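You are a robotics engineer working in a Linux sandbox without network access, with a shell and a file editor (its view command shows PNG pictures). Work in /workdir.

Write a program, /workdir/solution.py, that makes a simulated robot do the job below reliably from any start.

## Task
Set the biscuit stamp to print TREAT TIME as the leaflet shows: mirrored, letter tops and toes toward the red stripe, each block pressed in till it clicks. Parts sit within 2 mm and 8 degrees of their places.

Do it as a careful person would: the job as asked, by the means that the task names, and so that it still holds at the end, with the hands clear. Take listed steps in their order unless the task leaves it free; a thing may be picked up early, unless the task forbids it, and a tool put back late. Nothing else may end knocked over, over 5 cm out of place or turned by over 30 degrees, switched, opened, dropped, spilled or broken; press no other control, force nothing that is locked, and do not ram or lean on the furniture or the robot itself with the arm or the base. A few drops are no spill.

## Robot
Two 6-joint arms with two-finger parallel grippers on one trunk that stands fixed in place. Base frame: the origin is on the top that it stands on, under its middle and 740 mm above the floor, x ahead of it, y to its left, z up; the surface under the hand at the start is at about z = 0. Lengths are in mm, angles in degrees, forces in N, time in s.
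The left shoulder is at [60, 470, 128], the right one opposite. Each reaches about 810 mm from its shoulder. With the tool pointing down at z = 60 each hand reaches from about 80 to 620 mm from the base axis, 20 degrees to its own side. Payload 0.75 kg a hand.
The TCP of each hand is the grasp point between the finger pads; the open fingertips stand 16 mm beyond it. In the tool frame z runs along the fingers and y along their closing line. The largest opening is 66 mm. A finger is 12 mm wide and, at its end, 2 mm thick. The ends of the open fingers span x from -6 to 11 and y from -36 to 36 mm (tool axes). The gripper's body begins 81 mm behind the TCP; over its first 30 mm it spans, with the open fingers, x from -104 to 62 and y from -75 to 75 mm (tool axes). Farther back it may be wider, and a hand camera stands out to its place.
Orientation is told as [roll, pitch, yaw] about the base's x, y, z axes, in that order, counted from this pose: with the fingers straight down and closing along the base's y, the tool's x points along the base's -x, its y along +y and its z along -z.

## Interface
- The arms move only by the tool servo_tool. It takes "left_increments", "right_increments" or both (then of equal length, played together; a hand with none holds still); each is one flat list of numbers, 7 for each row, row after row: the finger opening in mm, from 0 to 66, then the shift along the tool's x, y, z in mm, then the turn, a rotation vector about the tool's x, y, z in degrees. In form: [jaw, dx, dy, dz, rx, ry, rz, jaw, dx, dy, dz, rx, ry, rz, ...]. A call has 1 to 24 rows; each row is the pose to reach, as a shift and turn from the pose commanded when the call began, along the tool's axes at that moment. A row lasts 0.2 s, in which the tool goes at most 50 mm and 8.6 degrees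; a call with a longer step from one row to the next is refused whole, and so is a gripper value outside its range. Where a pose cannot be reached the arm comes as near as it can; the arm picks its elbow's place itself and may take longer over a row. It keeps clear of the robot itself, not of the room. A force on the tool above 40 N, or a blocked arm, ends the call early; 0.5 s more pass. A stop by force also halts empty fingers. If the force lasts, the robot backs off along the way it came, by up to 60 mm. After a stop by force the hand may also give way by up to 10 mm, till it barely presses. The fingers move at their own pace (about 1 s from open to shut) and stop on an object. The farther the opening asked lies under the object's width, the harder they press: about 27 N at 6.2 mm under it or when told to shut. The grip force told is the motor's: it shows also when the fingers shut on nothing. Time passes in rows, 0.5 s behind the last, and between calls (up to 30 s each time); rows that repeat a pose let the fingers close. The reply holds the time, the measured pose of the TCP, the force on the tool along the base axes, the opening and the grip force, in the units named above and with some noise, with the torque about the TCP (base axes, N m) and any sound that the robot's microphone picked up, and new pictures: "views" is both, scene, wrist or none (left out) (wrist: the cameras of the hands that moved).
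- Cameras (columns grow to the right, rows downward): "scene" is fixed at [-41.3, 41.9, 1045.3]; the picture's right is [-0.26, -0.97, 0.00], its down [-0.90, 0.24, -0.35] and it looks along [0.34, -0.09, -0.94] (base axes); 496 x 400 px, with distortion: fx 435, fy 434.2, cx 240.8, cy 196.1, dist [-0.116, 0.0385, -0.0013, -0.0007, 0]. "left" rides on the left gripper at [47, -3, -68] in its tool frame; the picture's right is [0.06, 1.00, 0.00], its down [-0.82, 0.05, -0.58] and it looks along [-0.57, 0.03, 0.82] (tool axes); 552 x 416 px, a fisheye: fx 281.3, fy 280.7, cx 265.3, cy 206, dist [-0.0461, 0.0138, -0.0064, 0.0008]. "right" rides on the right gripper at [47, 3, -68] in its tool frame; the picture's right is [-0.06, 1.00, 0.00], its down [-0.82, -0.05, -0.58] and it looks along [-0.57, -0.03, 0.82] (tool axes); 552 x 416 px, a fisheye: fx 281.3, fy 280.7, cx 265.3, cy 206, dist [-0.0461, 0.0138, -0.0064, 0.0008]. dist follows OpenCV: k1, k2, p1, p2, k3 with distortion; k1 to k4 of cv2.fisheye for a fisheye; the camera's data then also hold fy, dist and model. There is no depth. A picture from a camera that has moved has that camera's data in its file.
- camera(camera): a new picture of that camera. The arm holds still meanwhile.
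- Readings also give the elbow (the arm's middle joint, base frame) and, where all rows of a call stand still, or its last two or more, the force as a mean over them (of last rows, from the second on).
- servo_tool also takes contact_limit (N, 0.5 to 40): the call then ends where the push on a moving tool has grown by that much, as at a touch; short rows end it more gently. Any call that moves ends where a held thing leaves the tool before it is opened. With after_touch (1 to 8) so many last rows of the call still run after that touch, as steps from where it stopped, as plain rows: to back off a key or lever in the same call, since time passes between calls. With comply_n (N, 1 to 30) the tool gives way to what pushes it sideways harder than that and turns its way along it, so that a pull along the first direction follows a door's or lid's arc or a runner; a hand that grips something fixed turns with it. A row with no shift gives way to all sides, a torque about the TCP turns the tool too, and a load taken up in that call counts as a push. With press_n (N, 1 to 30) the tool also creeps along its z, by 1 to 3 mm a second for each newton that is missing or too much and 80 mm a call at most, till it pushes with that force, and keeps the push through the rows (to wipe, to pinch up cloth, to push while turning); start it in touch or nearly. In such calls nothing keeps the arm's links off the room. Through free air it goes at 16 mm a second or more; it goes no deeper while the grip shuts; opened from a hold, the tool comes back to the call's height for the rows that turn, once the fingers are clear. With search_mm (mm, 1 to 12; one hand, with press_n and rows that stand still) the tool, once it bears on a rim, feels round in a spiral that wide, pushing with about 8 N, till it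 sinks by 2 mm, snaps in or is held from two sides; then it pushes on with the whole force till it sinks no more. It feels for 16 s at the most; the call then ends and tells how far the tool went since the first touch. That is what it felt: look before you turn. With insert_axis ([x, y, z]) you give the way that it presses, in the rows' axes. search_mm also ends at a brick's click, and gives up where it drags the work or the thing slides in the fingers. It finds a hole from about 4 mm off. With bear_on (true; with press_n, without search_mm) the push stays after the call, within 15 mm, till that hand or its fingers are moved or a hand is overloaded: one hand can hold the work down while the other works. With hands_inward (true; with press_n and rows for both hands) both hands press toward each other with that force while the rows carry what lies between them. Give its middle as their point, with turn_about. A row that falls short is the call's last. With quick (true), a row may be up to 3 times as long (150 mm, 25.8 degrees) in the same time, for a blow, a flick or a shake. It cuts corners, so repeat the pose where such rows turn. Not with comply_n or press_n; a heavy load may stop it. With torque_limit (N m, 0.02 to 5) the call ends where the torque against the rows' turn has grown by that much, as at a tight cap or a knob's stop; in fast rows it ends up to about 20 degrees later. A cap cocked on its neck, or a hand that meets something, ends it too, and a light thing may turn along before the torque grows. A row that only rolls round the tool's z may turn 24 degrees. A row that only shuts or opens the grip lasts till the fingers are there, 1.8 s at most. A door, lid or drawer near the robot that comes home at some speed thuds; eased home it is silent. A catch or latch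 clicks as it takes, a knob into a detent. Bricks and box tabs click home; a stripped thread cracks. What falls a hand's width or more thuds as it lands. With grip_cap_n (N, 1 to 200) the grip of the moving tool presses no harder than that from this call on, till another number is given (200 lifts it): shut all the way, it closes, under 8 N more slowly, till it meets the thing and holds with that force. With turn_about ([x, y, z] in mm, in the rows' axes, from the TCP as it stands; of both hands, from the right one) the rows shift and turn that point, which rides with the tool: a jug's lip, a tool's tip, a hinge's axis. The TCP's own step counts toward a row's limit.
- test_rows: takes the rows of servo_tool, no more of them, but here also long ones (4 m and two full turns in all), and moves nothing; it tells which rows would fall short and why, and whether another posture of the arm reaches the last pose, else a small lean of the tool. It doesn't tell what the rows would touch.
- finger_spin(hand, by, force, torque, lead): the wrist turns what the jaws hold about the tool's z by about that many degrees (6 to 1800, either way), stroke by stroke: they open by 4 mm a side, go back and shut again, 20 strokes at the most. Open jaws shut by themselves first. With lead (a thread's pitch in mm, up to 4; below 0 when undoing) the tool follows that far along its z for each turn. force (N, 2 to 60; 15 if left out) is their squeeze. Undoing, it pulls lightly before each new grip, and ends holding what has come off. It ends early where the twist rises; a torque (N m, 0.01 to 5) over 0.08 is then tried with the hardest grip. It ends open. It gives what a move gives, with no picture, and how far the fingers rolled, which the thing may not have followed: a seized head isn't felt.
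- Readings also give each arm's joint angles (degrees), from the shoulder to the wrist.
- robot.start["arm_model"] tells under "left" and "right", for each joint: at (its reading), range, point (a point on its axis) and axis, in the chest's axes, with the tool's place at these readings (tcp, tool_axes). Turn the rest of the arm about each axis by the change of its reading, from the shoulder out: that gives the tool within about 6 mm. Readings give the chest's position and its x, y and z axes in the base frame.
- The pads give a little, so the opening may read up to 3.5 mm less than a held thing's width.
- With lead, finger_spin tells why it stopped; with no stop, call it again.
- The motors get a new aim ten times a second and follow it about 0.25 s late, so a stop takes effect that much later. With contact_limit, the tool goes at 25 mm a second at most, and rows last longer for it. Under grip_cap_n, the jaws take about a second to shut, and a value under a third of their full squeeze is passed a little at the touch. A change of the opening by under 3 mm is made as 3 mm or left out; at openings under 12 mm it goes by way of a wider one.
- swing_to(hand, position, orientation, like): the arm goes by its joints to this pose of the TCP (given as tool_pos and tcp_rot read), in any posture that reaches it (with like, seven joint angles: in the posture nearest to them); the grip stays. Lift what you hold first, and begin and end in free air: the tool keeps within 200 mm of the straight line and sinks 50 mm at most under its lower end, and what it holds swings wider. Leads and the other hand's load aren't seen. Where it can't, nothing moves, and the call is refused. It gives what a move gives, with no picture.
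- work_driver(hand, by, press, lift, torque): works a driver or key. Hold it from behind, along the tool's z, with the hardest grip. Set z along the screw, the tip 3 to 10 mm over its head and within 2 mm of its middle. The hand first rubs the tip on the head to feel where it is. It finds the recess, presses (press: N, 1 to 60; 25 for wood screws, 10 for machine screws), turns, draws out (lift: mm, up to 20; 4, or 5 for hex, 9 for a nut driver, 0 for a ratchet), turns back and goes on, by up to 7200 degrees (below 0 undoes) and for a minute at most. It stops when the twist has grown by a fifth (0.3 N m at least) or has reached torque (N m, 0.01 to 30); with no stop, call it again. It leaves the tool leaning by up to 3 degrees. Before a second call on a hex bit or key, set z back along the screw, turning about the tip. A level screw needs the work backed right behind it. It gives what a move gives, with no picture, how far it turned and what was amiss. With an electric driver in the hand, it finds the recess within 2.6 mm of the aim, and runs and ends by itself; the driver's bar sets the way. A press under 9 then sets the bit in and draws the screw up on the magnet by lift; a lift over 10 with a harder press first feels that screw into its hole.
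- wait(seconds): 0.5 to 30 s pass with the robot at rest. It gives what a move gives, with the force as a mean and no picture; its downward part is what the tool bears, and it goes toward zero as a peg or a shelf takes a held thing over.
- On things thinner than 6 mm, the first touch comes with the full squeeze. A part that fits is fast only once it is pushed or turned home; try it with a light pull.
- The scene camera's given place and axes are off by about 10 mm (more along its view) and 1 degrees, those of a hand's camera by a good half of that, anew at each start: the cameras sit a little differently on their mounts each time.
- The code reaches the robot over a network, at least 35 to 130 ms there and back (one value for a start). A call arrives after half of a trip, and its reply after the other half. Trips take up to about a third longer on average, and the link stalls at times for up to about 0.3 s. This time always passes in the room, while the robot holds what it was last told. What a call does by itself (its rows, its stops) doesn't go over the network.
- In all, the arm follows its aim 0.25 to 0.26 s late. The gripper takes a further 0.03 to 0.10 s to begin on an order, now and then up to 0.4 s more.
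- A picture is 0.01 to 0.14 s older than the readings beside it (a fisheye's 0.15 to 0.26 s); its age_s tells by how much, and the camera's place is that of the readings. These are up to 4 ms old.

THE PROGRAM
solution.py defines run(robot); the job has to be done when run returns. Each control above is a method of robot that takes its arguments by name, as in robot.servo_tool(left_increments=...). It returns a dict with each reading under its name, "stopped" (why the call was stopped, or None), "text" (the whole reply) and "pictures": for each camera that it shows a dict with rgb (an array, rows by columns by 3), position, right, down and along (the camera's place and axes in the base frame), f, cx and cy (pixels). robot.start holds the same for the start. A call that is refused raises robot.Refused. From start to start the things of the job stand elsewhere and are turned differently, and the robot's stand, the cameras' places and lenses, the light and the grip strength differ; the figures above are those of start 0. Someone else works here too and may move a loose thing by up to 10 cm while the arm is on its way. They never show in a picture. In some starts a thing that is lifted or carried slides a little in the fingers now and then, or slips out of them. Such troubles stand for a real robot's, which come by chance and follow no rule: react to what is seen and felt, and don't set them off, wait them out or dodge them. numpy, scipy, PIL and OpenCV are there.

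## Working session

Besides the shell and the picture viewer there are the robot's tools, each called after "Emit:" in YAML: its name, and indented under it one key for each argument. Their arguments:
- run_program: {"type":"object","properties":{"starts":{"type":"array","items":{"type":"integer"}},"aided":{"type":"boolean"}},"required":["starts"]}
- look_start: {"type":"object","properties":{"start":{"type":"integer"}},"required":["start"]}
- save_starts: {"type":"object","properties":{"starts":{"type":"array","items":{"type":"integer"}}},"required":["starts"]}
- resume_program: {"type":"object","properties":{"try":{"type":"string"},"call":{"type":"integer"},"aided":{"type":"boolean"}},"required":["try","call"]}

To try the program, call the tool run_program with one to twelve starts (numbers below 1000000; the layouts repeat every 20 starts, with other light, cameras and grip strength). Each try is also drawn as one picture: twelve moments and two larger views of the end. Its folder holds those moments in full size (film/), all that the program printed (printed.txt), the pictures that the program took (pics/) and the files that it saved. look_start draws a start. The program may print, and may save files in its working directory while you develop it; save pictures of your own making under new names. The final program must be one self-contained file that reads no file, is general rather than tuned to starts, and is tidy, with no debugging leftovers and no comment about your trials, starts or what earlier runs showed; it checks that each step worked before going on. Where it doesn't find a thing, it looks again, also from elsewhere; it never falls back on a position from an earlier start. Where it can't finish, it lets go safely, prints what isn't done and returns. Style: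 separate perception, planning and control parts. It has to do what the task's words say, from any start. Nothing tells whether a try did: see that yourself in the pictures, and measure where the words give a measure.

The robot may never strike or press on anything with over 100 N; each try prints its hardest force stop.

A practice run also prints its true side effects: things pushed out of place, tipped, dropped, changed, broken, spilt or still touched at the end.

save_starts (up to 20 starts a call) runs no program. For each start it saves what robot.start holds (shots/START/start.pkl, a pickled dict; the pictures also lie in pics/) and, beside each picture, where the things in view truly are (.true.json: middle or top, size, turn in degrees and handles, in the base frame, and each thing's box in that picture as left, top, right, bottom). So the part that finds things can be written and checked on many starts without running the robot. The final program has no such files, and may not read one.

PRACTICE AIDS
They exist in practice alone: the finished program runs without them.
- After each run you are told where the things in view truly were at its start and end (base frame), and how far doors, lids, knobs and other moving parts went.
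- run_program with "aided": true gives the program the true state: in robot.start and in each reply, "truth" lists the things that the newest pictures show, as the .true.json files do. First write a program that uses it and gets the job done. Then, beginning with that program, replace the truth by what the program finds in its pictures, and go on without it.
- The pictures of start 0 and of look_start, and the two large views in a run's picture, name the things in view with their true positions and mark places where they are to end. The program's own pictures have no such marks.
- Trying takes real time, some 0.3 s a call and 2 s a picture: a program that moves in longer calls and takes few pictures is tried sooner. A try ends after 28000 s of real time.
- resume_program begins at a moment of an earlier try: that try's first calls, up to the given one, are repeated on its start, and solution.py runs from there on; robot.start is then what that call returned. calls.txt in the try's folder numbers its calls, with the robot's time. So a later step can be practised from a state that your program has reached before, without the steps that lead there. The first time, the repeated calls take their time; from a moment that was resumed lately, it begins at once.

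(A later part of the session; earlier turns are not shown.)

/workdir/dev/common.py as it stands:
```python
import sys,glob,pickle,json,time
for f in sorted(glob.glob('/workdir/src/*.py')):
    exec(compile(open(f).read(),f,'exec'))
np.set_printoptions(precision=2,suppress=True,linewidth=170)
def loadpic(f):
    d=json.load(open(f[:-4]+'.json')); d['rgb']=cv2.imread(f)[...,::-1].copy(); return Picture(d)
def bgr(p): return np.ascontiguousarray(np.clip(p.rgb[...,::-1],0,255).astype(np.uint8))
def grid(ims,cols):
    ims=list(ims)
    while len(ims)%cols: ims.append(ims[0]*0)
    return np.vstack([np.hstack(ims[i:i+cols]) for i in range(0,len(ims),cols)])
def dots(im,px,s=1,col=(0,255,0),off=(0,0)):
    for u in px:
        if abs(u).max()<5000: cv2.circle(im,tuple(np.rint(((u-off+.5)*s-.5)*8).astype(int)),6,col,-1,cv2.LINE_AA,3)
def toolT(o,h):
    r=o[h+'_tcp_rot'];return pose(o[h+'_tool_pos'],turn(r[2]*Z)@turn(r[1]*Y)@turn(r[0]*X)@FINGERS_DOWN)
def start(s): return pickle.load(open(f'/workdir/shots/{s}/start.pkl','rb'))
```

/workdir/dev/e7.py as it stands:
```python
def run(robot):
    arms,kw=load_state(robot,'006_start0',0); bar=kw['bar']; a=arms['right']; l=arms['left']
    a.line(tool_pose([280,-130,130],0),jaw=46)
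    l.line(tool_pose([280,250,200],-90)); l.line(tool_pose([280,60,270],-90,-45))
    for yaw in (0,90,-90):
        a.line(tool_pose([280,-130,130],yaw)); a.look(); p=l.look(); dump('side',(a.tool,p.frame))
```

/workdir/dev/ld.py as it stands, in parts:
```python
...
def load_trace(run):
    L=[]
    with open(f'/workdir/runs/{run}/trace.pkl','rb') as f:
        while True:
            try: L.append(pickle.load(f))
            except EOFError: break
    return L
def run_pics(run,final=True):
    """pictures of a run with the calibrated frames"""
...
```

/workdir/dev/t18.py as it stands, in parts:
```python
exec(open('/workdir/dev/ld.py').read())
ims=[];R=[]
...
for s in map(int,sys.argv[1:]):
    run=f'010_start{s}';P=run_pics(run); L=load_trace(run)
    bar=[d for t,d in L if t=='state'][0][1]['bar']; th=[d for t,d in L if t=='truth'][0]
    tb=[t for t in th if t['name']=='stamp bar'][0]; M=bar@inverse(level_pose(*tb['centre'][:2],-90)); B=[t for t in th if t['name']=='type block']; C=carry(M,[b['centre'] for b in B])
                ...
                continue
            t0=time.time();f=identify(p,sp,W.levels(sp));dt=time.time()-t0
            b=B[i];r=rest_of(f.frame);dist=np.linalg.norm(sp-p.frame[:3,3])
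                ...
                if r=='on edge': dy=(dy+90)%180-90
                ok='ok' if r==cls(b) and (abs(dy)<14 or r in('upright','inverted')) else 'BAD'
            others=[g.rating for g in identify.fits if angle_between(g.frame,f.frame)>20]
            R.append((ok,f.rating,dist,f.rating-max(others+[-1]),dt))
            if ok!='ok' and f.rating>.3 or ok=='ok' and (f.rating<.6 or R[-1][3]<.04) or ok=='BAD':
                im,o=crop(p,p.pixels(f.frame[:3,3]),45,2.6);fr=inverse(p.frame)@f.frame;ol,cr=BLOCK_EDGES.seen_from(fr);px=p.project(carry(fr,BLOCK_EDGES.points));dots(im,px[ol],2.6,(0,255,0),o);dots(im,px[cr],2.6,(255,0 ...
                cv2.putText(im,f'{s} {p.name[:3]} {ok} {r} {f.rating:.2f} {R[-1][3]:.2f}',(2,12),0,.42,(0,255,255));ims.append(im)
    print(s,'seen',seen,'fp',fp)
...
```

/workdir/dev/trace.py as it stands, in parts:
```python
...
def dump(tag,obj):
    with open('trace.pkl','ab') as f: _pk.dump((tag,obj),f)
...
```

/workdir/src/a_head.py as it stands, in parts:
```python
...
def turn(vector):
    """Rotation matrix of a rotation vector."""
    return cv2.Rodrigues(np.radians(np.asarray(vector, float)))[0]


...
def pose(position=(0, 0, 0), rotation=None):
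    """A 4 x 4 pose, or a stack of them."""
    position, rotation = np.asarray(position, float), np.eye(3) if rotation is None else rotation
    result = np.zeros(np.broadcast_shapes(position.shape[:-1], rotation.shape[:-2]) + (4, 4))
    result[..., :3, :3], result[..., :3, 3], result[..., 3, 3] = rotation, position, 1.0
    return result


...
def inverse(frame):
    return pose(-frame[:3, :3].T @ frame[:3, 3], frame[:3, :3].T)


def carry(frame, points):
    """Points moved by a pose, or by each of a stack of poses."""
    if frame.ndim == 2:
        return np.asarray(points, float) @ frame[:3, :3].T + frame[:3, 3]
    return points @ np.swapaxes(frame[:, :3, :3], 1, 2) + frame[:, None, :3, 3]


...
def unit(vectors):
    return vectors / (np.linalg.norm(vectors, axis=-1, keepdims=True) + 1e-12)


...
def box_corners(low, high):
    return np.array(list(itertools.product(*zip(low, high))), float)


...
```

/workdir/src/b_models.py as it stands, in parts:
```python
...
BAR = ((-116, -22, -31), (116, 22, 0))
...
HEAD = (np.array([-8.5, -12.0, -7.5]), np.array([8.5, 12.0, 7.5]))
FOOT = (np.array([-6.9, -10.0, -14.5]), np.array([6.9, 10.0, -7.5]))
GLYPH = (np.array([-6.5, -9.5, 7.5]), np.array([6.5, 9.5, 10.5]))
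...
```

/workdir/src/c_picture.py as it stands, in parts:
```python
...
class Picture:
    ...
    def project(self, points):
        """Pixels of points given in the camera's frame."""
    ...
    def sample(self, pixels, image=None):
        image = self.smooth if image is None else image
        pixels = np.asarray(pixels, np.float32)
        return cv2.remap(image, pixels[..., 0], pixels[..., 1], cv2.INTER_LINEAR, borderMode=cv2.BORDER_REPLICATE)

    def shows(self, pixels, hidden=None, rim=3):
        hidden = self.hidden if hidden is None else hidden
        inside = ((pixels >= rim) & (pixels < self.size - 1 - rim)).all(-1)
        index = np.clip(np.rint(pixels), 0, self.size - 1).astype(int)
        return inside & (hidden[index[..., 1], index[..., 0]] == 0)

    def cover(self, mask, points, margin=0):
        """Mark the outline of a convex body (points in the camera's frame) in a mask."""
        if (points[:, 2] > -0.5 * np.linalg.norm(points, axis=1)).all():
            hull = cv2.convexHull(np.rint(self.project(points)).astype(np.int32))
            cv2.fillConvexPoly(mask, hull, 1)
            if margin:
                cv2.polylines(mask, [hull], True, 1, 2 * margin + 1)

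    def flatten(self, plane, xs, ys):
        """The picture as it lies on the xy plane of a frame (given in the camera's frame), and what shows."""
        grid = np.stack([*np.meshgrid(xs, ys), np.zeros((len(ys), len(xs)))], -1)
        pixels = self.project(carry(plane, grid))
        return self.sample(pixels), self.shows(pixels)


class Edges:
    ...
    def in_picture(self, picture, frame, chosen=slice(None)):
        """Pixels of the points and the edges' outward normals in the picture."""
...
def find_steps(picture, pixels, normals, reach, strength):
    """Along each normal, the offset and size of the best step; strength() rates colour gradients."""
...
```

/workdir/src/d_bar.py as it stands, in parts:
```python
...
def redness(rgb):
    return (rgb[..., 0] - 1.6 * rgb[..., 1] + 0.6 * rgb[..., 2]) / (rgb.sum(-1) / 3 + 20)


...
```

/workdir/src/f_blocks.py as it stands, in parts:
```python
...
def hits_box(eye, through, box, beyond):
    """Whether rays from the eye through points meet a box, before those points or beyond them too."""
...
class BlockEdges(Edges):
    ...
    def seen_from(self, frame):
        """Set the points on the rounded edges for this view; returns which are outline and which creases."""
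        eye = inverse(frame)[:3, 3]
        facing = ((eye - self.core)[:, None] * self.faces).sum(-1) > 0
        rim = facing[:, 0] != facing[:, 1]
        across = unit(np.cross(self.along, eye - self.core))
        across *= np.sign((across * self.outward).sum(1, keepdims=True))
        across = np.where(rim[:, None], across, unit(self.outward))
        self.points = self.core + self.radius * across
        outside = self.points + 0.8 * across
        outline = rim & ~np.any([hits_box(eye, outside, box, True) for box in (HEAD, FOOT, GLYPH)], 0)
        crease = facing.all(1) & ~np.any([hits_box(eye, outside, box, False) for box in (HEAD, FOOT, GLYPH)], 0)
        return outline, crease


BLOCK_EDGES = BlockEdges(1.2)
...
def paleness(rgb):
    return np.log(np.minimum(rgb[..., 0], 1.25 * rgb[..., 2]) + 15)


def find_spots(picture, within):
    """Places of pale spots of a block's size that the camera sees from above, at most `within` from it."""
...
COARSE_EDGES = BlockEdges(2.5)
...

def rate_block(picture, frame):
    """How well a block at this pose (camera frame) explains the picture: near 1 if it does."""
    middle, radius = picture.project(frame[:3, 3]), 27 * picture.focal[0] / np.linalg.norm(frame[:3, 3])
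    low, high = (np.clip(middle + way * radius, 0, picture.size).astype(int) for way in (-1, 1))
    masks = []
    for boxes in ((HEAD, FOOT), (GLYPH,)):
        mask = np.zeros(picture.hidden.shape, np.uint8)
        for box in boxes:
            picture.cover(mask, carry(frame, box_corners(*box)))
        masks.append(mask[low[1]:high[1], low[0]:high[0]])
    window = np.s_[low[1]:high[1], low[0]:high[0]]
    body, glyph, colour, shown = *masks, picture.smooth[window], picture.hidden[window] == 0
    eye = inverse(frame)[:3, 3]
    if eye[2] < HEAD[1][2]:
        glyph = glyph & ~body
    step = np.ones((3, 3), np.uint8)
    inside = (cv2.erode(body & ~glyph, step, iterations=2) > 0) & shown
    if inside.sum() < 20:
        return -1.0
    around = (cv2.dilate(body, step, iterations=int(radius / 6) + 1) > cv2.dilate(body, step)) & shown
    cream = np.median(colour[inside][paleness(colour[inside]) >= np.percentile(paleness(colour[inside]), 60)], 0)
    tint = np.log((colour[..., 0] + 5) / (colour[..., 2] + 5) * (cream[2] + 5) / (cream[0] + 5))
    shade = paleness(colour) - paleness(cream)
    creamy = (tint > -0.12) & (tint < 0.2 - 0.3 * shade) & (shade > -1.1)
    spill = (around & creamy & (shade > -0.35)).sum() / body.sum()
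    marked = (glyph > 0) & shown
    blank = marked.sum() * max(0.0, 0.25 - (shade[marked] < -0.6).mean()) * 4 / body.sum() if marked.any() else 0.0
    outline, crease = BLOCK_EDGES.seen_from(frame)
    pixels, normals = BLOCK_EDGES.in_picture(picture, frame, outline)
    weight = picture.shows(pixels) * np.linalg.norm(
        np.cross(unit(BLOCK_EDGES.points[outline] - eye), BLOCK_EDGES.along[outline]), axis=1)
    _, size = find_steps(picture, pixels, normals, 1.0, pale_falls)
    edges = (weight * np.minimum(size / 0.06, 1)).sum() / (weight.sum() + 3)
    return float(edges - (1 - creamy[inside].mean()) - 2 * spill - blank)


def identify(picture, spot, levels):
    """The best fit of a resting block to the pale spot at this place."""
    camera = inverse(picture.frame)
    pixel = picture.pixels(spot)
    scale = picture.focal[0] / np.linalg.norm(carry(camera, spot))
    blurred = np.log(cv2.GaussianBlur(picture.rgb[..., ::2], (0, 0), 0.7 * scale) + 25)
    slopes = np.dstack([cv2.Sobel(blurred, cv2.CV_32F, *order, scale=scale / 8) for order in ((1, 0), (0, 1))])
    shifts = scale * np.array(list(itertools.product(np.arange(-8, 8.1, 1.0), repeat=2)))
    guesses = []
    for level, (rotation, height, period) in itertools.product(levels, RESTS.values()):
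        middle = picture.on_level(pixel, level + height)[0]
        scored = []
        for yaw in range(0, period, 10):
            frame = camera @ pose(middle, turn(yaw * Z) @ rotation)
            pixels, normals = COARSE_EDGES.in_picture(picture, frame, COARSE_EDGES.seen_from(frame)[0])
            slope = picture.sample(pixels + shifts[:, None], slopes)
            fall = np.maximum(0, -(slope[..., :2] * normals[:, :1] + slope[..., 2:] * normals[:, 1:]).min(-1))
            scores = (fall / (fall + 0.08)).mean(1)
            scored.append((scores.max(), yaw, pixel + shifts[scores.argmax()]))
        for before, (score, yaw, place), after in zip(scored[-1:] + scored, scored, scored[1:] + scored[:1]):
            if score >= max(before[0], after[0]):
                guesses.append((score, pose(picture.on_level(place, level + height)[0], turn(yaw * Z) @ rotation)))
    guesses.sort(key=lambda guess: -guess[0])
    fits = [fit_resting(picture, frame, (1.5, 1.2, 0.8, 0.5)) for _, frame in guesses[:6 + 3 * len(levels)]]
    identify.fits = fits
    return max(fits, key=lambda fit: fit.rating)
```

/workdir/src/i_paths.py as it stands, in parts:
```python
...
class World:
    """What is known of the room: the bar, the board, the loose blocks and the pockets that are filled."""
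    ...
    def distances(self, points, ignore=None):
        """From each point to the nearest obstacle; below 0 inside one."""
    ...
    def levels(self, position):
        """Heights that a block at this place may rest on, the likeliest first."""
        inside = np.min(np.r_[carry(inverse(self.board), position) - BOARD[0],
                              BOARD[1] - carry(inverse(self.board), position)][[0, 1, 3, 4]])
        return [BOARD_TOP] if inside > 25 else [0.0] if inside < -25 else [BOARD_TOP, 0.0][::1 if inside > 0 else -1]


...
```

View /workdir/v/a.png

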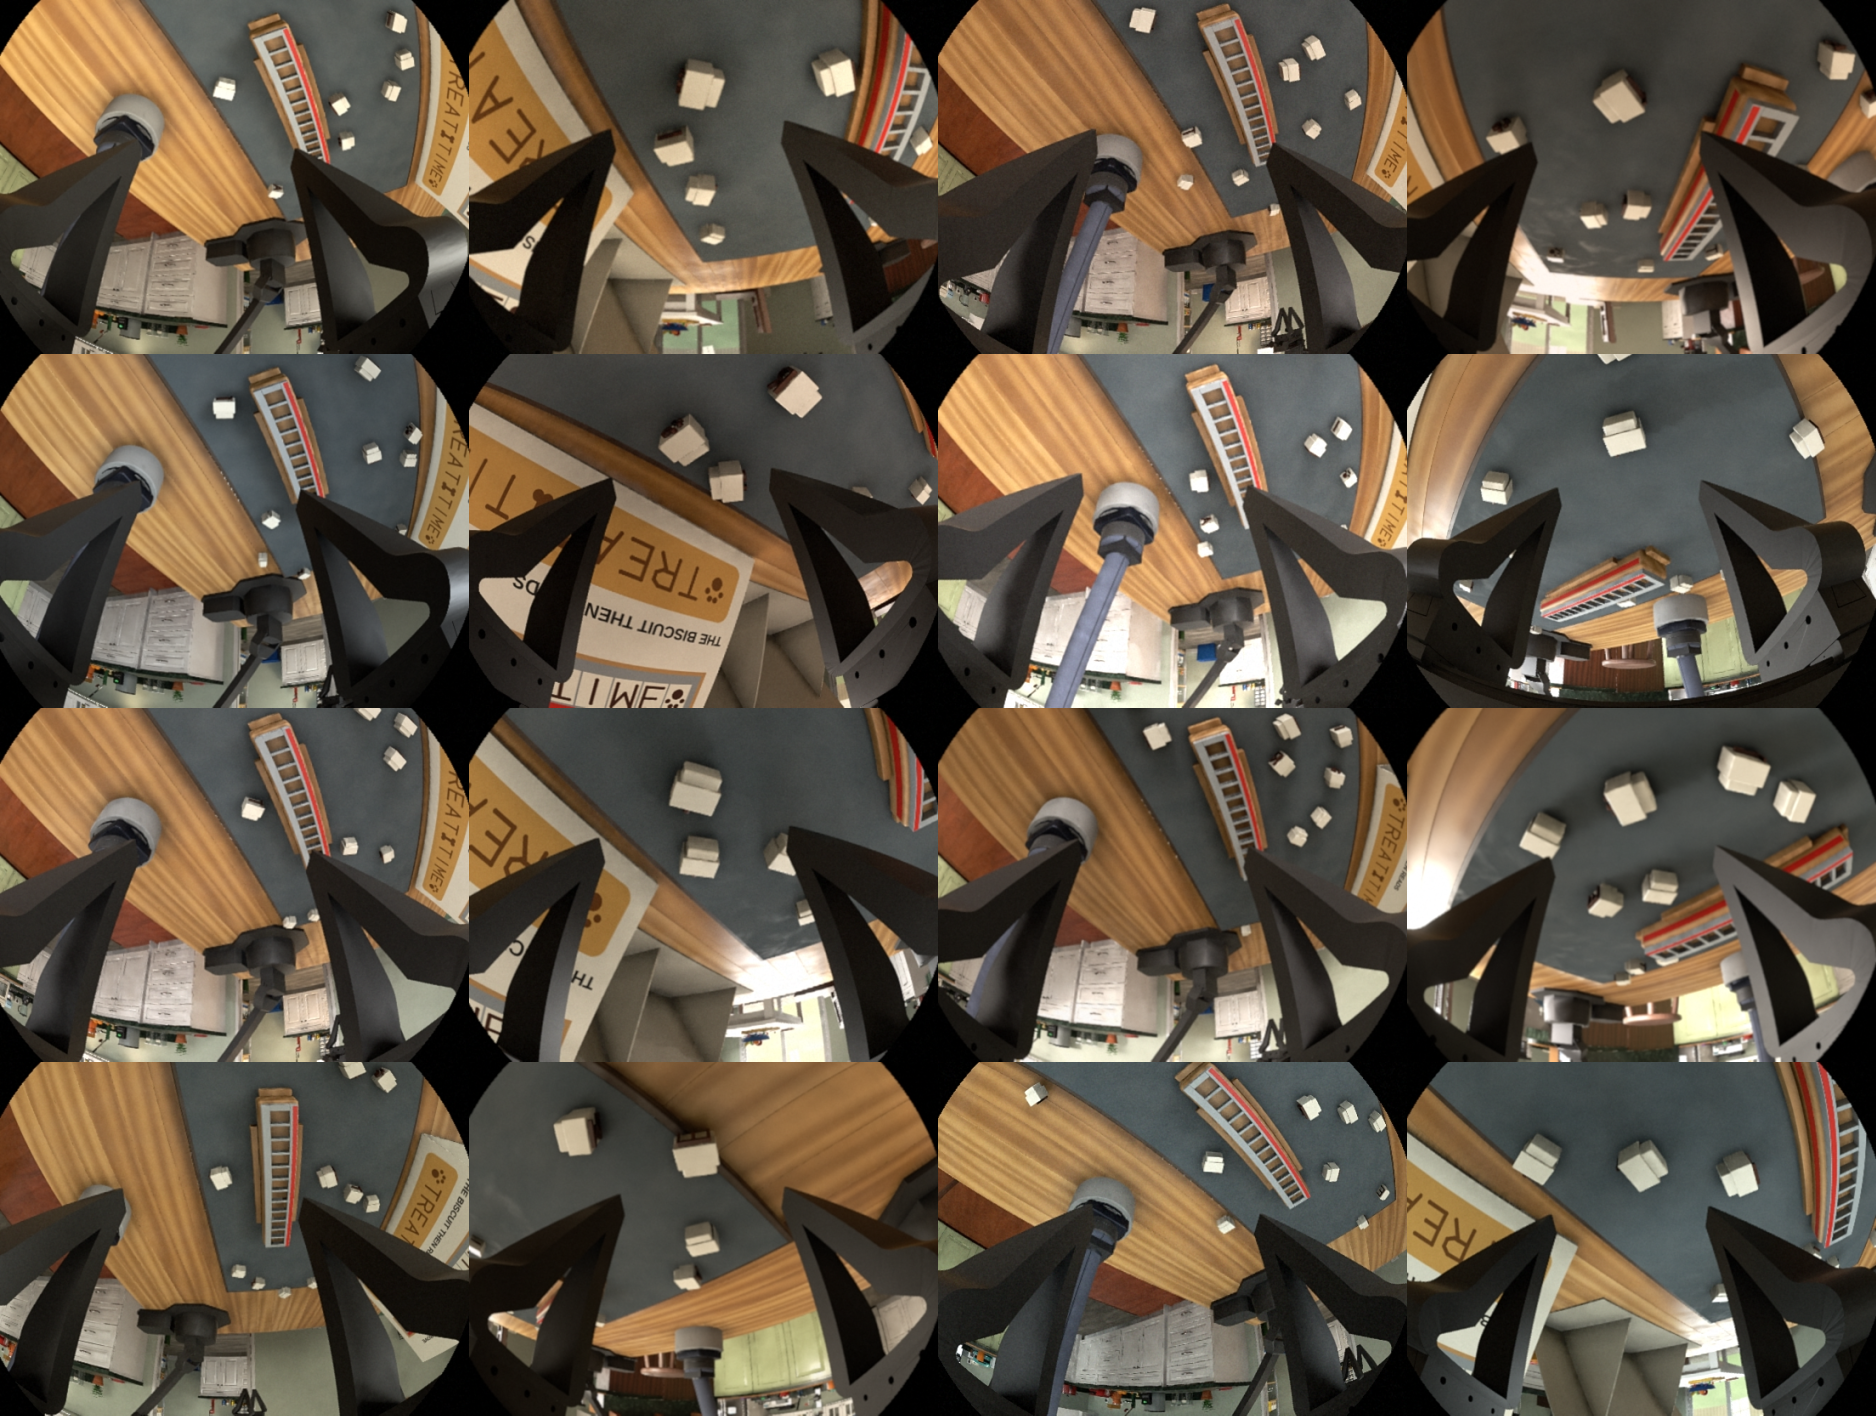

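```bash
cd /workdir && sed -i "s/th=\[d for t,d in L if t=='truth'\]\[0\]/th=json.load(open(f'shots\/{s}\/pics\/000_scene.true.json'))['things']/" dev/t18.py && python dev/t18.py 1 2 4 6 7 9 10 13
```

```text
1 seen [6 3 2 4 2 2 5 2 2 5 6 4] fp 1
2 seen [5 2 2 5 5 5 4 4 2 5 6 2] fp 1
4 seen [4 2 1 4 6 1 5 1 1 4 5 5] fp 3
6 seen [4 5 1 3 2 5 3 5 1 2 2 2] fp 6
7 seen [6 6 2 2 5 1 2 2 2 4 6 5] fp 2
9 seen [6 5 1 6 3 1 2 5 2 6 4 4] fp 0
10 seen [4 5 2 5 5 2 2 3 1 2 5 4] fp 1
13 seen [4 6 2 3 3 5 4 4 2 5 5 2] fp 1
ok 209 [[  0.57   0.82   0.92   0.95   0.96]
 [121.63 131.   152.04 223.81 229.41]
 [  0.     0.06   0.28   0.44   0.51]
 [  0.15   0.16   0.18   0.33   0.37]]
BAD 31 [[  0.36   0.45   0.88   0.94   0.94]
 [117.   120.19 157.36 211.36 218.98]
 [  0.     0.     0.18   0.44   0.52]
 [  0.16   0.16   0.2    0.34   0.35]]
FP 70 [[ -1.11  -1.    -0.54   0.14   0.68]
 [124.37 138.19 183.77 221.04 227.82]
 [ -0.11   0.     0.06   0.3    0.41]
 [  0.14   0.15   0.29   0.35   0.39]]
```

View /workdir/v/a.png

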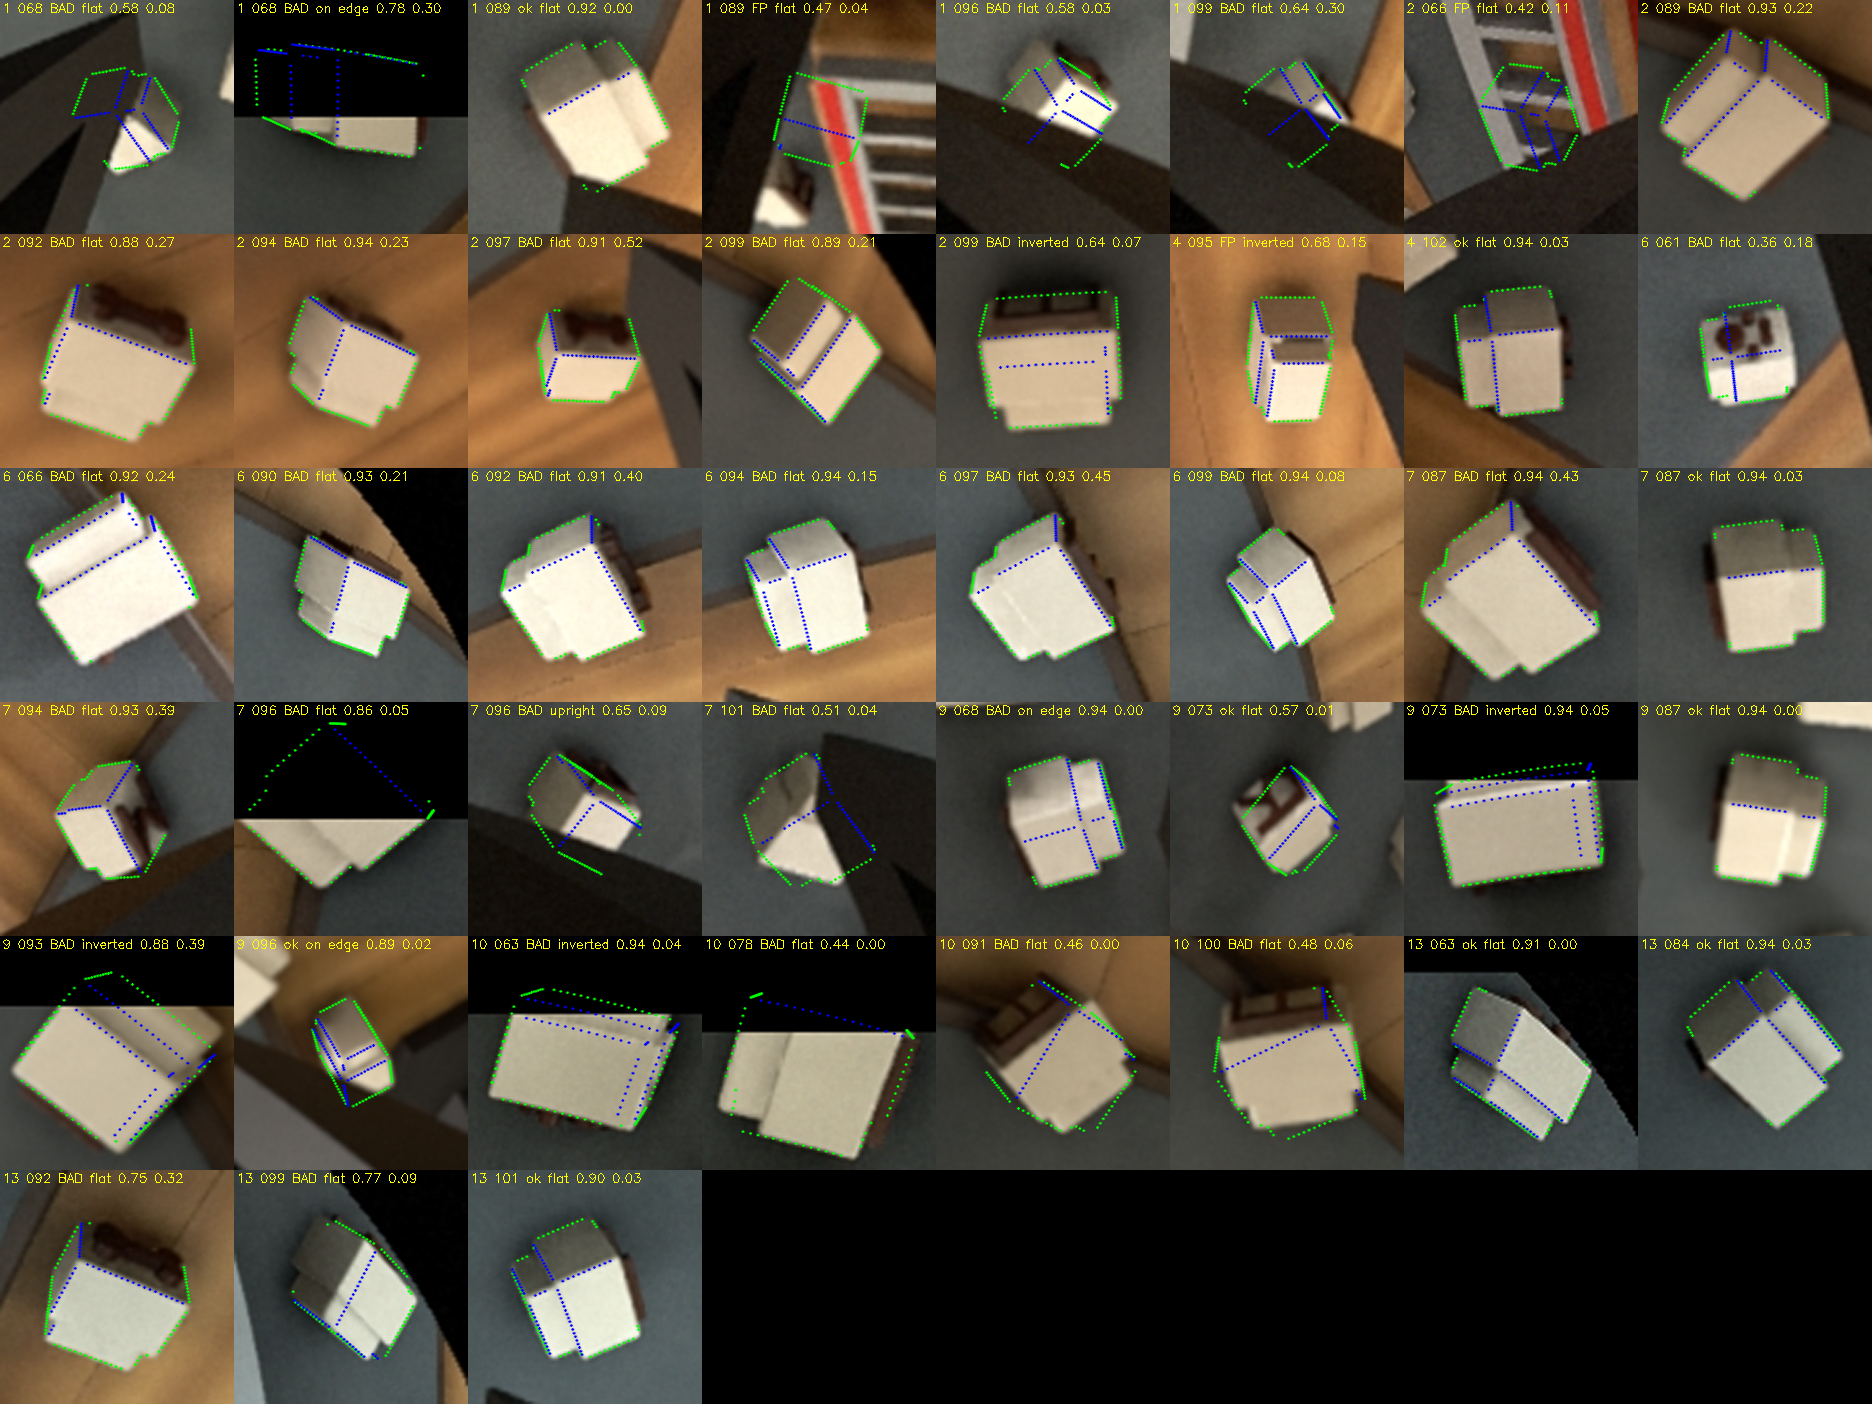

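```bash
cd /workdir && python - <<'EOF'
s=open('src/f_blocks.py').read()
a=s.index('def rate_block');b=s.index('def identify')
s=s[:a]+'''def rate_block(picture, frame):
    """How well a block at this pose (camera frame) explains the picture: near 1 if it does."""
    middle, scale = picture.project(frame[:3, 3]), picture.focal[0] / np.linalg.norm(frame[:3, 3])
    low, high = (np.clip(middle + way * 30 * scale, 0, picture.size).astype(int) for way in (-1, 1))
    window, eye = np.s_[low[1]:high[1], low[0]:high[0]], inverse(frame)[:3, 3]
    body, glyph, seams = np.zeros((3, *picture.hidden.shape), np.uint8)
    for mask, box in ((body, HEAD), (body, FOOT), (glyph, GLYPH)):
        picture.cover(mask, carry(frame, box_corners(*box)))
    outline, crease = BLOCK_EDGES.seen_from(frame)
    for line in np.unique(BLOCK_EDGES.line[BLOCK_EDGES.unhidden]):
        ends = BLOCK_EDGES.points[BLOCK_EDGES.unhidden & (BLOCK_EDGES.line == line)][[0, -1]]
        cv2.polylines(seams, [np.rint(picture.project(carry(frame, ends))).astype(np.int32)], False, 1, int(1.5 * scale) + 2)
    if eye[2] < HEAD[0][2]:
        picture.cover(seams, carry(frame, box_corners(HEAD[0], HEAD[1] * [1, 1, -1])), 2)
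    body, glyph, seams, colour, shown = body[window], glyph[window], seams[window], picture.smooth[window], picture.hidden[window] == 0
    if eye[2] < HEAD[1][2]:
        glyph = glyph & ~body

    def grown(mask, pixels):
        return cv2.dilate(mask, np.ones((3, 3), np.uint8), iterations=int(pixels)) > 0

    inside = ~grown(1 - body | glyph, 2) & shown
    if inside.sum() < 20:
        return -1.0
    around, area = grown(body, 5 * scale) & ~grown(body, 1) & shown, body.sum()
    pale = paleness(colour)
    cream = np.median(colour[inside & (pale >= np.percentile(pale[inside], 60))], 0)
    tint = np.log((colour[..., 0] + 5) / (colour[..., 2] + 5) * (cream[2] + 5) / (cream[0] + 5))
    shade, red = pale - paleness(cream), np.clip((redness(colour) - redness(cream) - 0.17) / 0.1, 0, 1)
    creamy = (tint > -0.12) & (tint < 0.2 - 0.35 * shade)
    busy = np.hypot(*np.gradient(pale)) > 0.06
    marked = (glyph > 0) & shown
    faults = (1 - creamy[inside].mean(),
              2 * (around & creamy & (shade > -0.35)).sum() / area,
              3 * (busy & inside & (seams == 0)).sum() / area,
              2 * (red * (shade < -0.7))[(around | inside) & ~grown(glyph, 2)].sum() / area,
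              max(0, marked.sum() - 4 * (shade[marked] < -0.6).sum()) / area)
    pixels, normals = BLOCK_EDGES.in_picture(picture, frame, outline)
    weight = picture.shows(pixels) * np.linalg.norm(
        np.cross(unit(BLOCK_EDGES.points[outline] - eye), BLOCK_EDGES.along[outline]), axis=1)
    _, size = find_steps(picture, pixels, normals, 1.0, pale_falls)
    edges = (weight * np.minimum(size / 0.05, 1)).sum() / (weight.sum() + 1)
    rate_block.parts = (edges, *faults)
    return float(edges - sum(faults))


def shows_whole(picture, position):
    """Whether nothing hides a block at this place."""
    ring = np.array([turn(angle * Z) @ X for angle in range(0, 360, 30)]) * 15
    centre = carry(inverse(picture.frame), position)
    return bool(picture.shows(picture.project(np.vstack([centre, centre + ring]))).all())


'''+s[b:]
s=s.replace('''        crease = facing.all(1) & ~np.any([hits_box(eye, outside, box, False) for box in (HEAD, FOOT, GLYPH)], 0)
        return outline, crease''','''        self.unhidden = facing.any(1) & ~np.any([hits_box(eye, outside, box, False) for box in (HEAD, FOOT)], 0)
        return outline, self.unhidden & ~rim''')
s=s.replace('''            pixels, normals = COARSE_EDGES.in_picture(picture, frame, COARSE_EDGES.seen_from(frame)[0])
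            slope = picture.sample(pixels + shifts[:, None], slopes)
            fall = np.maximum(0, -(slope[..., :2] * normals[:, :1] + slope[..., 2:] * normals[:, 1:]).min(-1))
            scores = (fall / (fall + 0.08)).mean(1)
''','''            outline, crease = COARSE_EDGES.seen_from(frame)
            pixels, normals = COARSE_EDGES.in_picture(picture, frame, outline | crease)
            slope, outline = picture.sample(pixels + shifts[:, None], slopes), outline[outline | crease]
            rise = slope[..., :2] * normals[:, :1] + slope[..., 2:] * normals[:, 1:]
            fall = np.where(outline, np.maximum(0, -rise.min(-1)), np.abs(rise[..., 0]))
            scores = (fall / (fall + 0.08)) @ np.where(outline, 1, 0.6) / (outline.sum() + 0.3 * (~outline).sum())
''')
s=s.replace("guesses[:6 + 3 * len(levels)]","guesses[:5 + 5 * len(levels)]")
open('src/f_blocks.py','w').write(s)
s=open('dev/t18.py').read()
s=s.replace("            t0=time.time();","            if not shows_whole(p,sp): continue\n            t0=time.time();").replace("abs(dy)<14","abs(dy)<60")
s=s.replace("(0,255,255));ims.append(im)","(0,255,255));rate_block(p,fr);cv2.putText(im,' '.join(f'{v:.2f}' for v in rate_block.parts),(2,228),0,.4,(0,255,255));ims.append(im)").replace('f.rating<.6','f.rating<.75')
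open('dev/t18.py','w').write(s)
EOF
python dev/t18.py 1 2 4 6 7 9 10 13 | tail -12
```

```text
ok 186 [[  0.67   0.84   0.96   0.98   0.99]
 [122.38 130.96 149.71 220.57 229.41]
 [  0.01   0.21   0.43   0.65   0.78]
 [  0.24   0.25   0.27   0.5    0.57]]
BAD 6 [[  0.59   0.6    0.88   0.94   0.94]
 [128.67 132.7  158.74 219.38 227.13]
 [  0.02   0.07   0.5    0.67   0.69]
 [  0.25   0.25   0.26   0.49   0.5 ]]
FP 20 [[ -1.09  -0.95  -0.62   0.11   0.73]
 [124.37 129.3  164.15 222.39 225.78]
 [ -0.09  -0.     0.06   0.35   0.42]
 [  0.24   0.27   0.48   0.53   0.53]]
```

View /workdir/v/a.png

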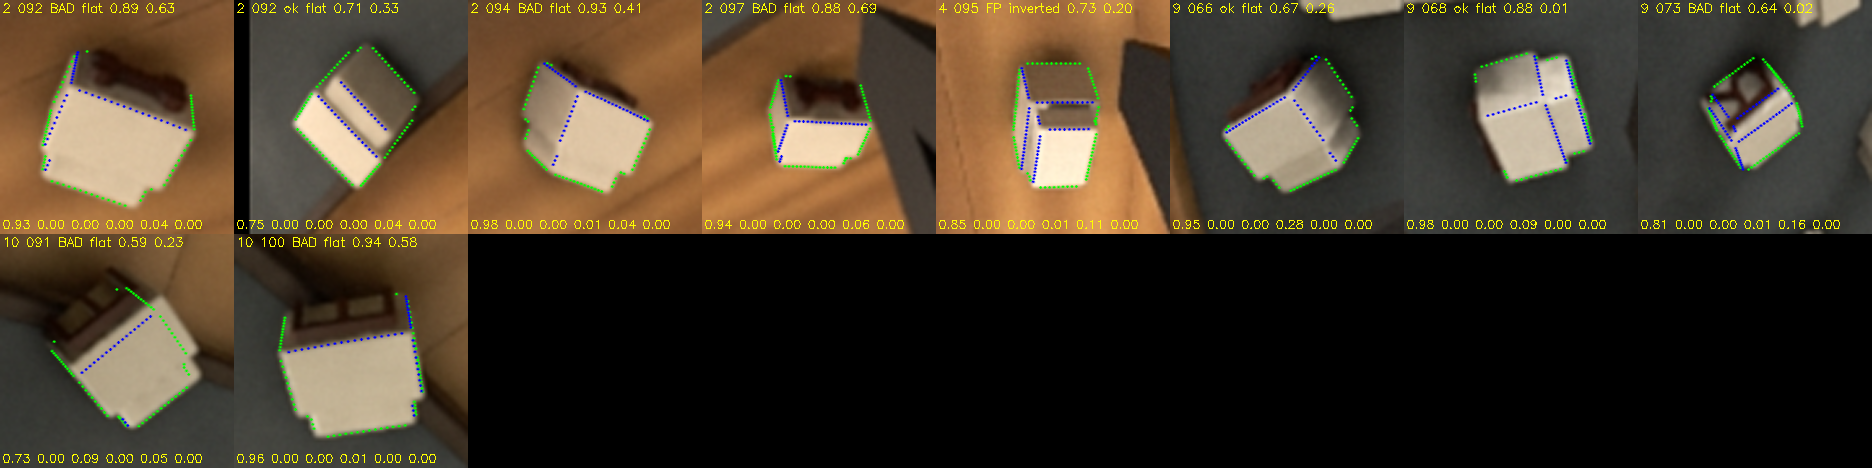

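```bash
cd /workdir && sed -i 's/np.arange(-8, 8.1, 1.0)/np.arange(-10, 10.1, 1.25)/' src/f_blocks.py && cat > dev/t19.py <<'EOF'
exec(open('/workdir/dev/ld.py').read())
out=[]
for run in ['006_start0']+[f'010_start{s}' for s in (1,2,4,6,7,9,10,13)]:
    P=run_pics(run); L=load_trace(run); bar=[d for t,d in L if t=='state'][0][1]['bar']
    W=World([np.array([60,470,128]),np.array([60,-470,128])]);W.bar=W.board=bar
    for p in P:
        p.cover(p.hidden,carry(inverse(p.frame)@bar,box_corners(*BAR)),1)
        S=find_spots(p,220);S=S[W.distances(S)>4] if len(S) else S
        for sp in S:
            if not shows_whole(p,sp):continue
            r=p.sample(p.pixels(sp)+np.random.uniform(-15,15,(1,400,2)))[0]
            if (redness(r)>.3).mean()<.06: continue
            f=identify(p,sp,W.levels(sp));fr=inverse(p.frame)@f.frame;e=unit(inverse(fr)[:3,3])
            if f.rating>.8 and e[2]>.5:
                out.append((e[2],run,p.name,fr,p.flatten(fr@pose([0,0,10.5]),np.arange(-10,10,.1),np.arange(13,-13,-.1))[0],e))
out.sort(key=lambda o:-o[0]);pickle.dump(out,open('dev/gl.pkl','wb'))
ims=[]
for o in out[:36]:
    im=np.ascontiguousarray((np.clip(o[4]/np.percentile(o[4],85),0,1)**.8*255).astype(np.uint8)[...,::-1])
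    for v in range(0,200,50):cv2.line(im,(v,0),(v,260),(0,200,0),1)
    for v in range(30,260,50):cv2.line(im,(0,v),(200,v),(0,200,0),1)
    cv2.putText(im,f'{o[5][0]:.2f} {o[5][1]:.2f}',(2,12),0,.45,(255,0,0));ims.append(im)
cv2.imwrite('v/a.png',grid(ims,9));print(len(out))
EOF
python dev/t19.py
```

```text
Traceback (most recent call last):
  File "/workdir/dev/t19.py", line 23, in <module>
    cv2.imwrite('v/a.png',grid(ims,9));print(len(out))
                          ~~~~^^^^^^^
  File "<string>", line 11, in grid
ValueError: need at least one array to concatenate
```

View /workdir/v/a.png

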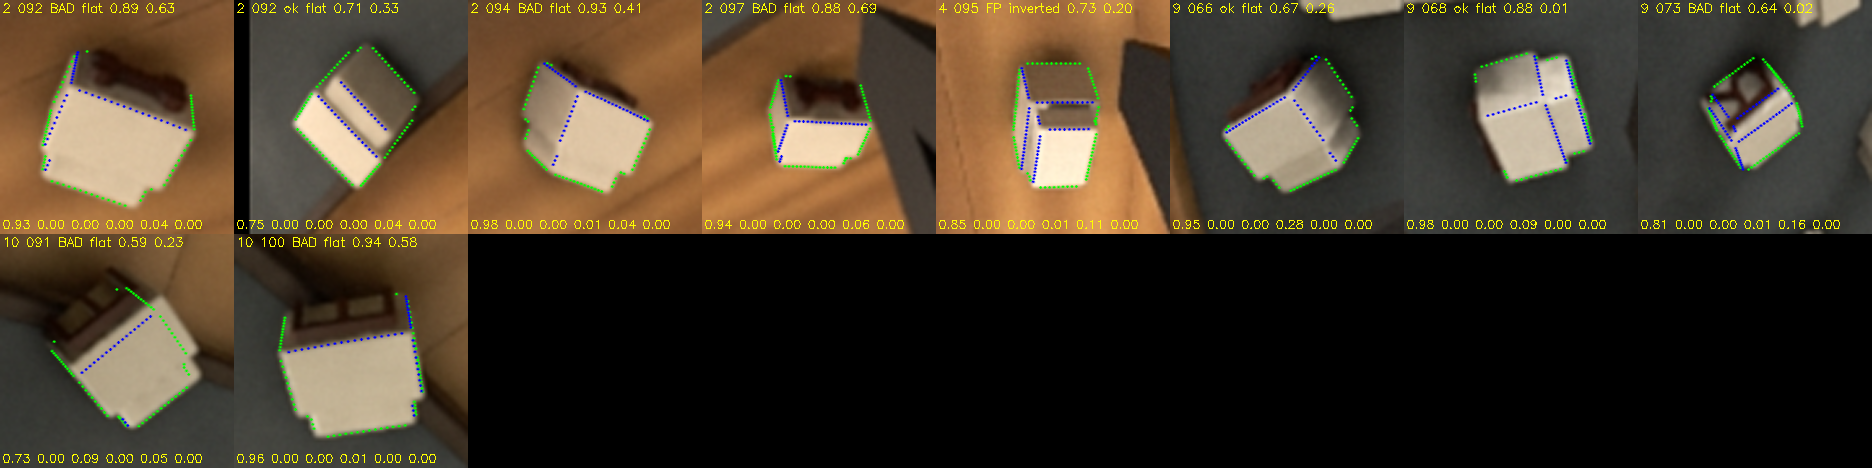

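```bash
cd /workdir && rm v/a.png; sed -i 's/(redness(r)>.3).mean()<.06/(redness(r)>.2).mean()<.05/' dev/t19.py && python dev/t19.py; python - <<'EOF'
exec(open('/workdir/dev/ld.py').read())
p=loadpic('runs/006_start0/pics/101_right.png')
print(p.rgb[55:62,248:256].reshape(-1,3).mean(0), p.rgb[80:90,260:270].mean((0,1)), p.rgb[100:110,100:110].mean((0,1)))
EOF
```

```text
3
[71.11 38.64 22.54] [226.71 212.19 176.55] [151.59 103.57  54.55]
```

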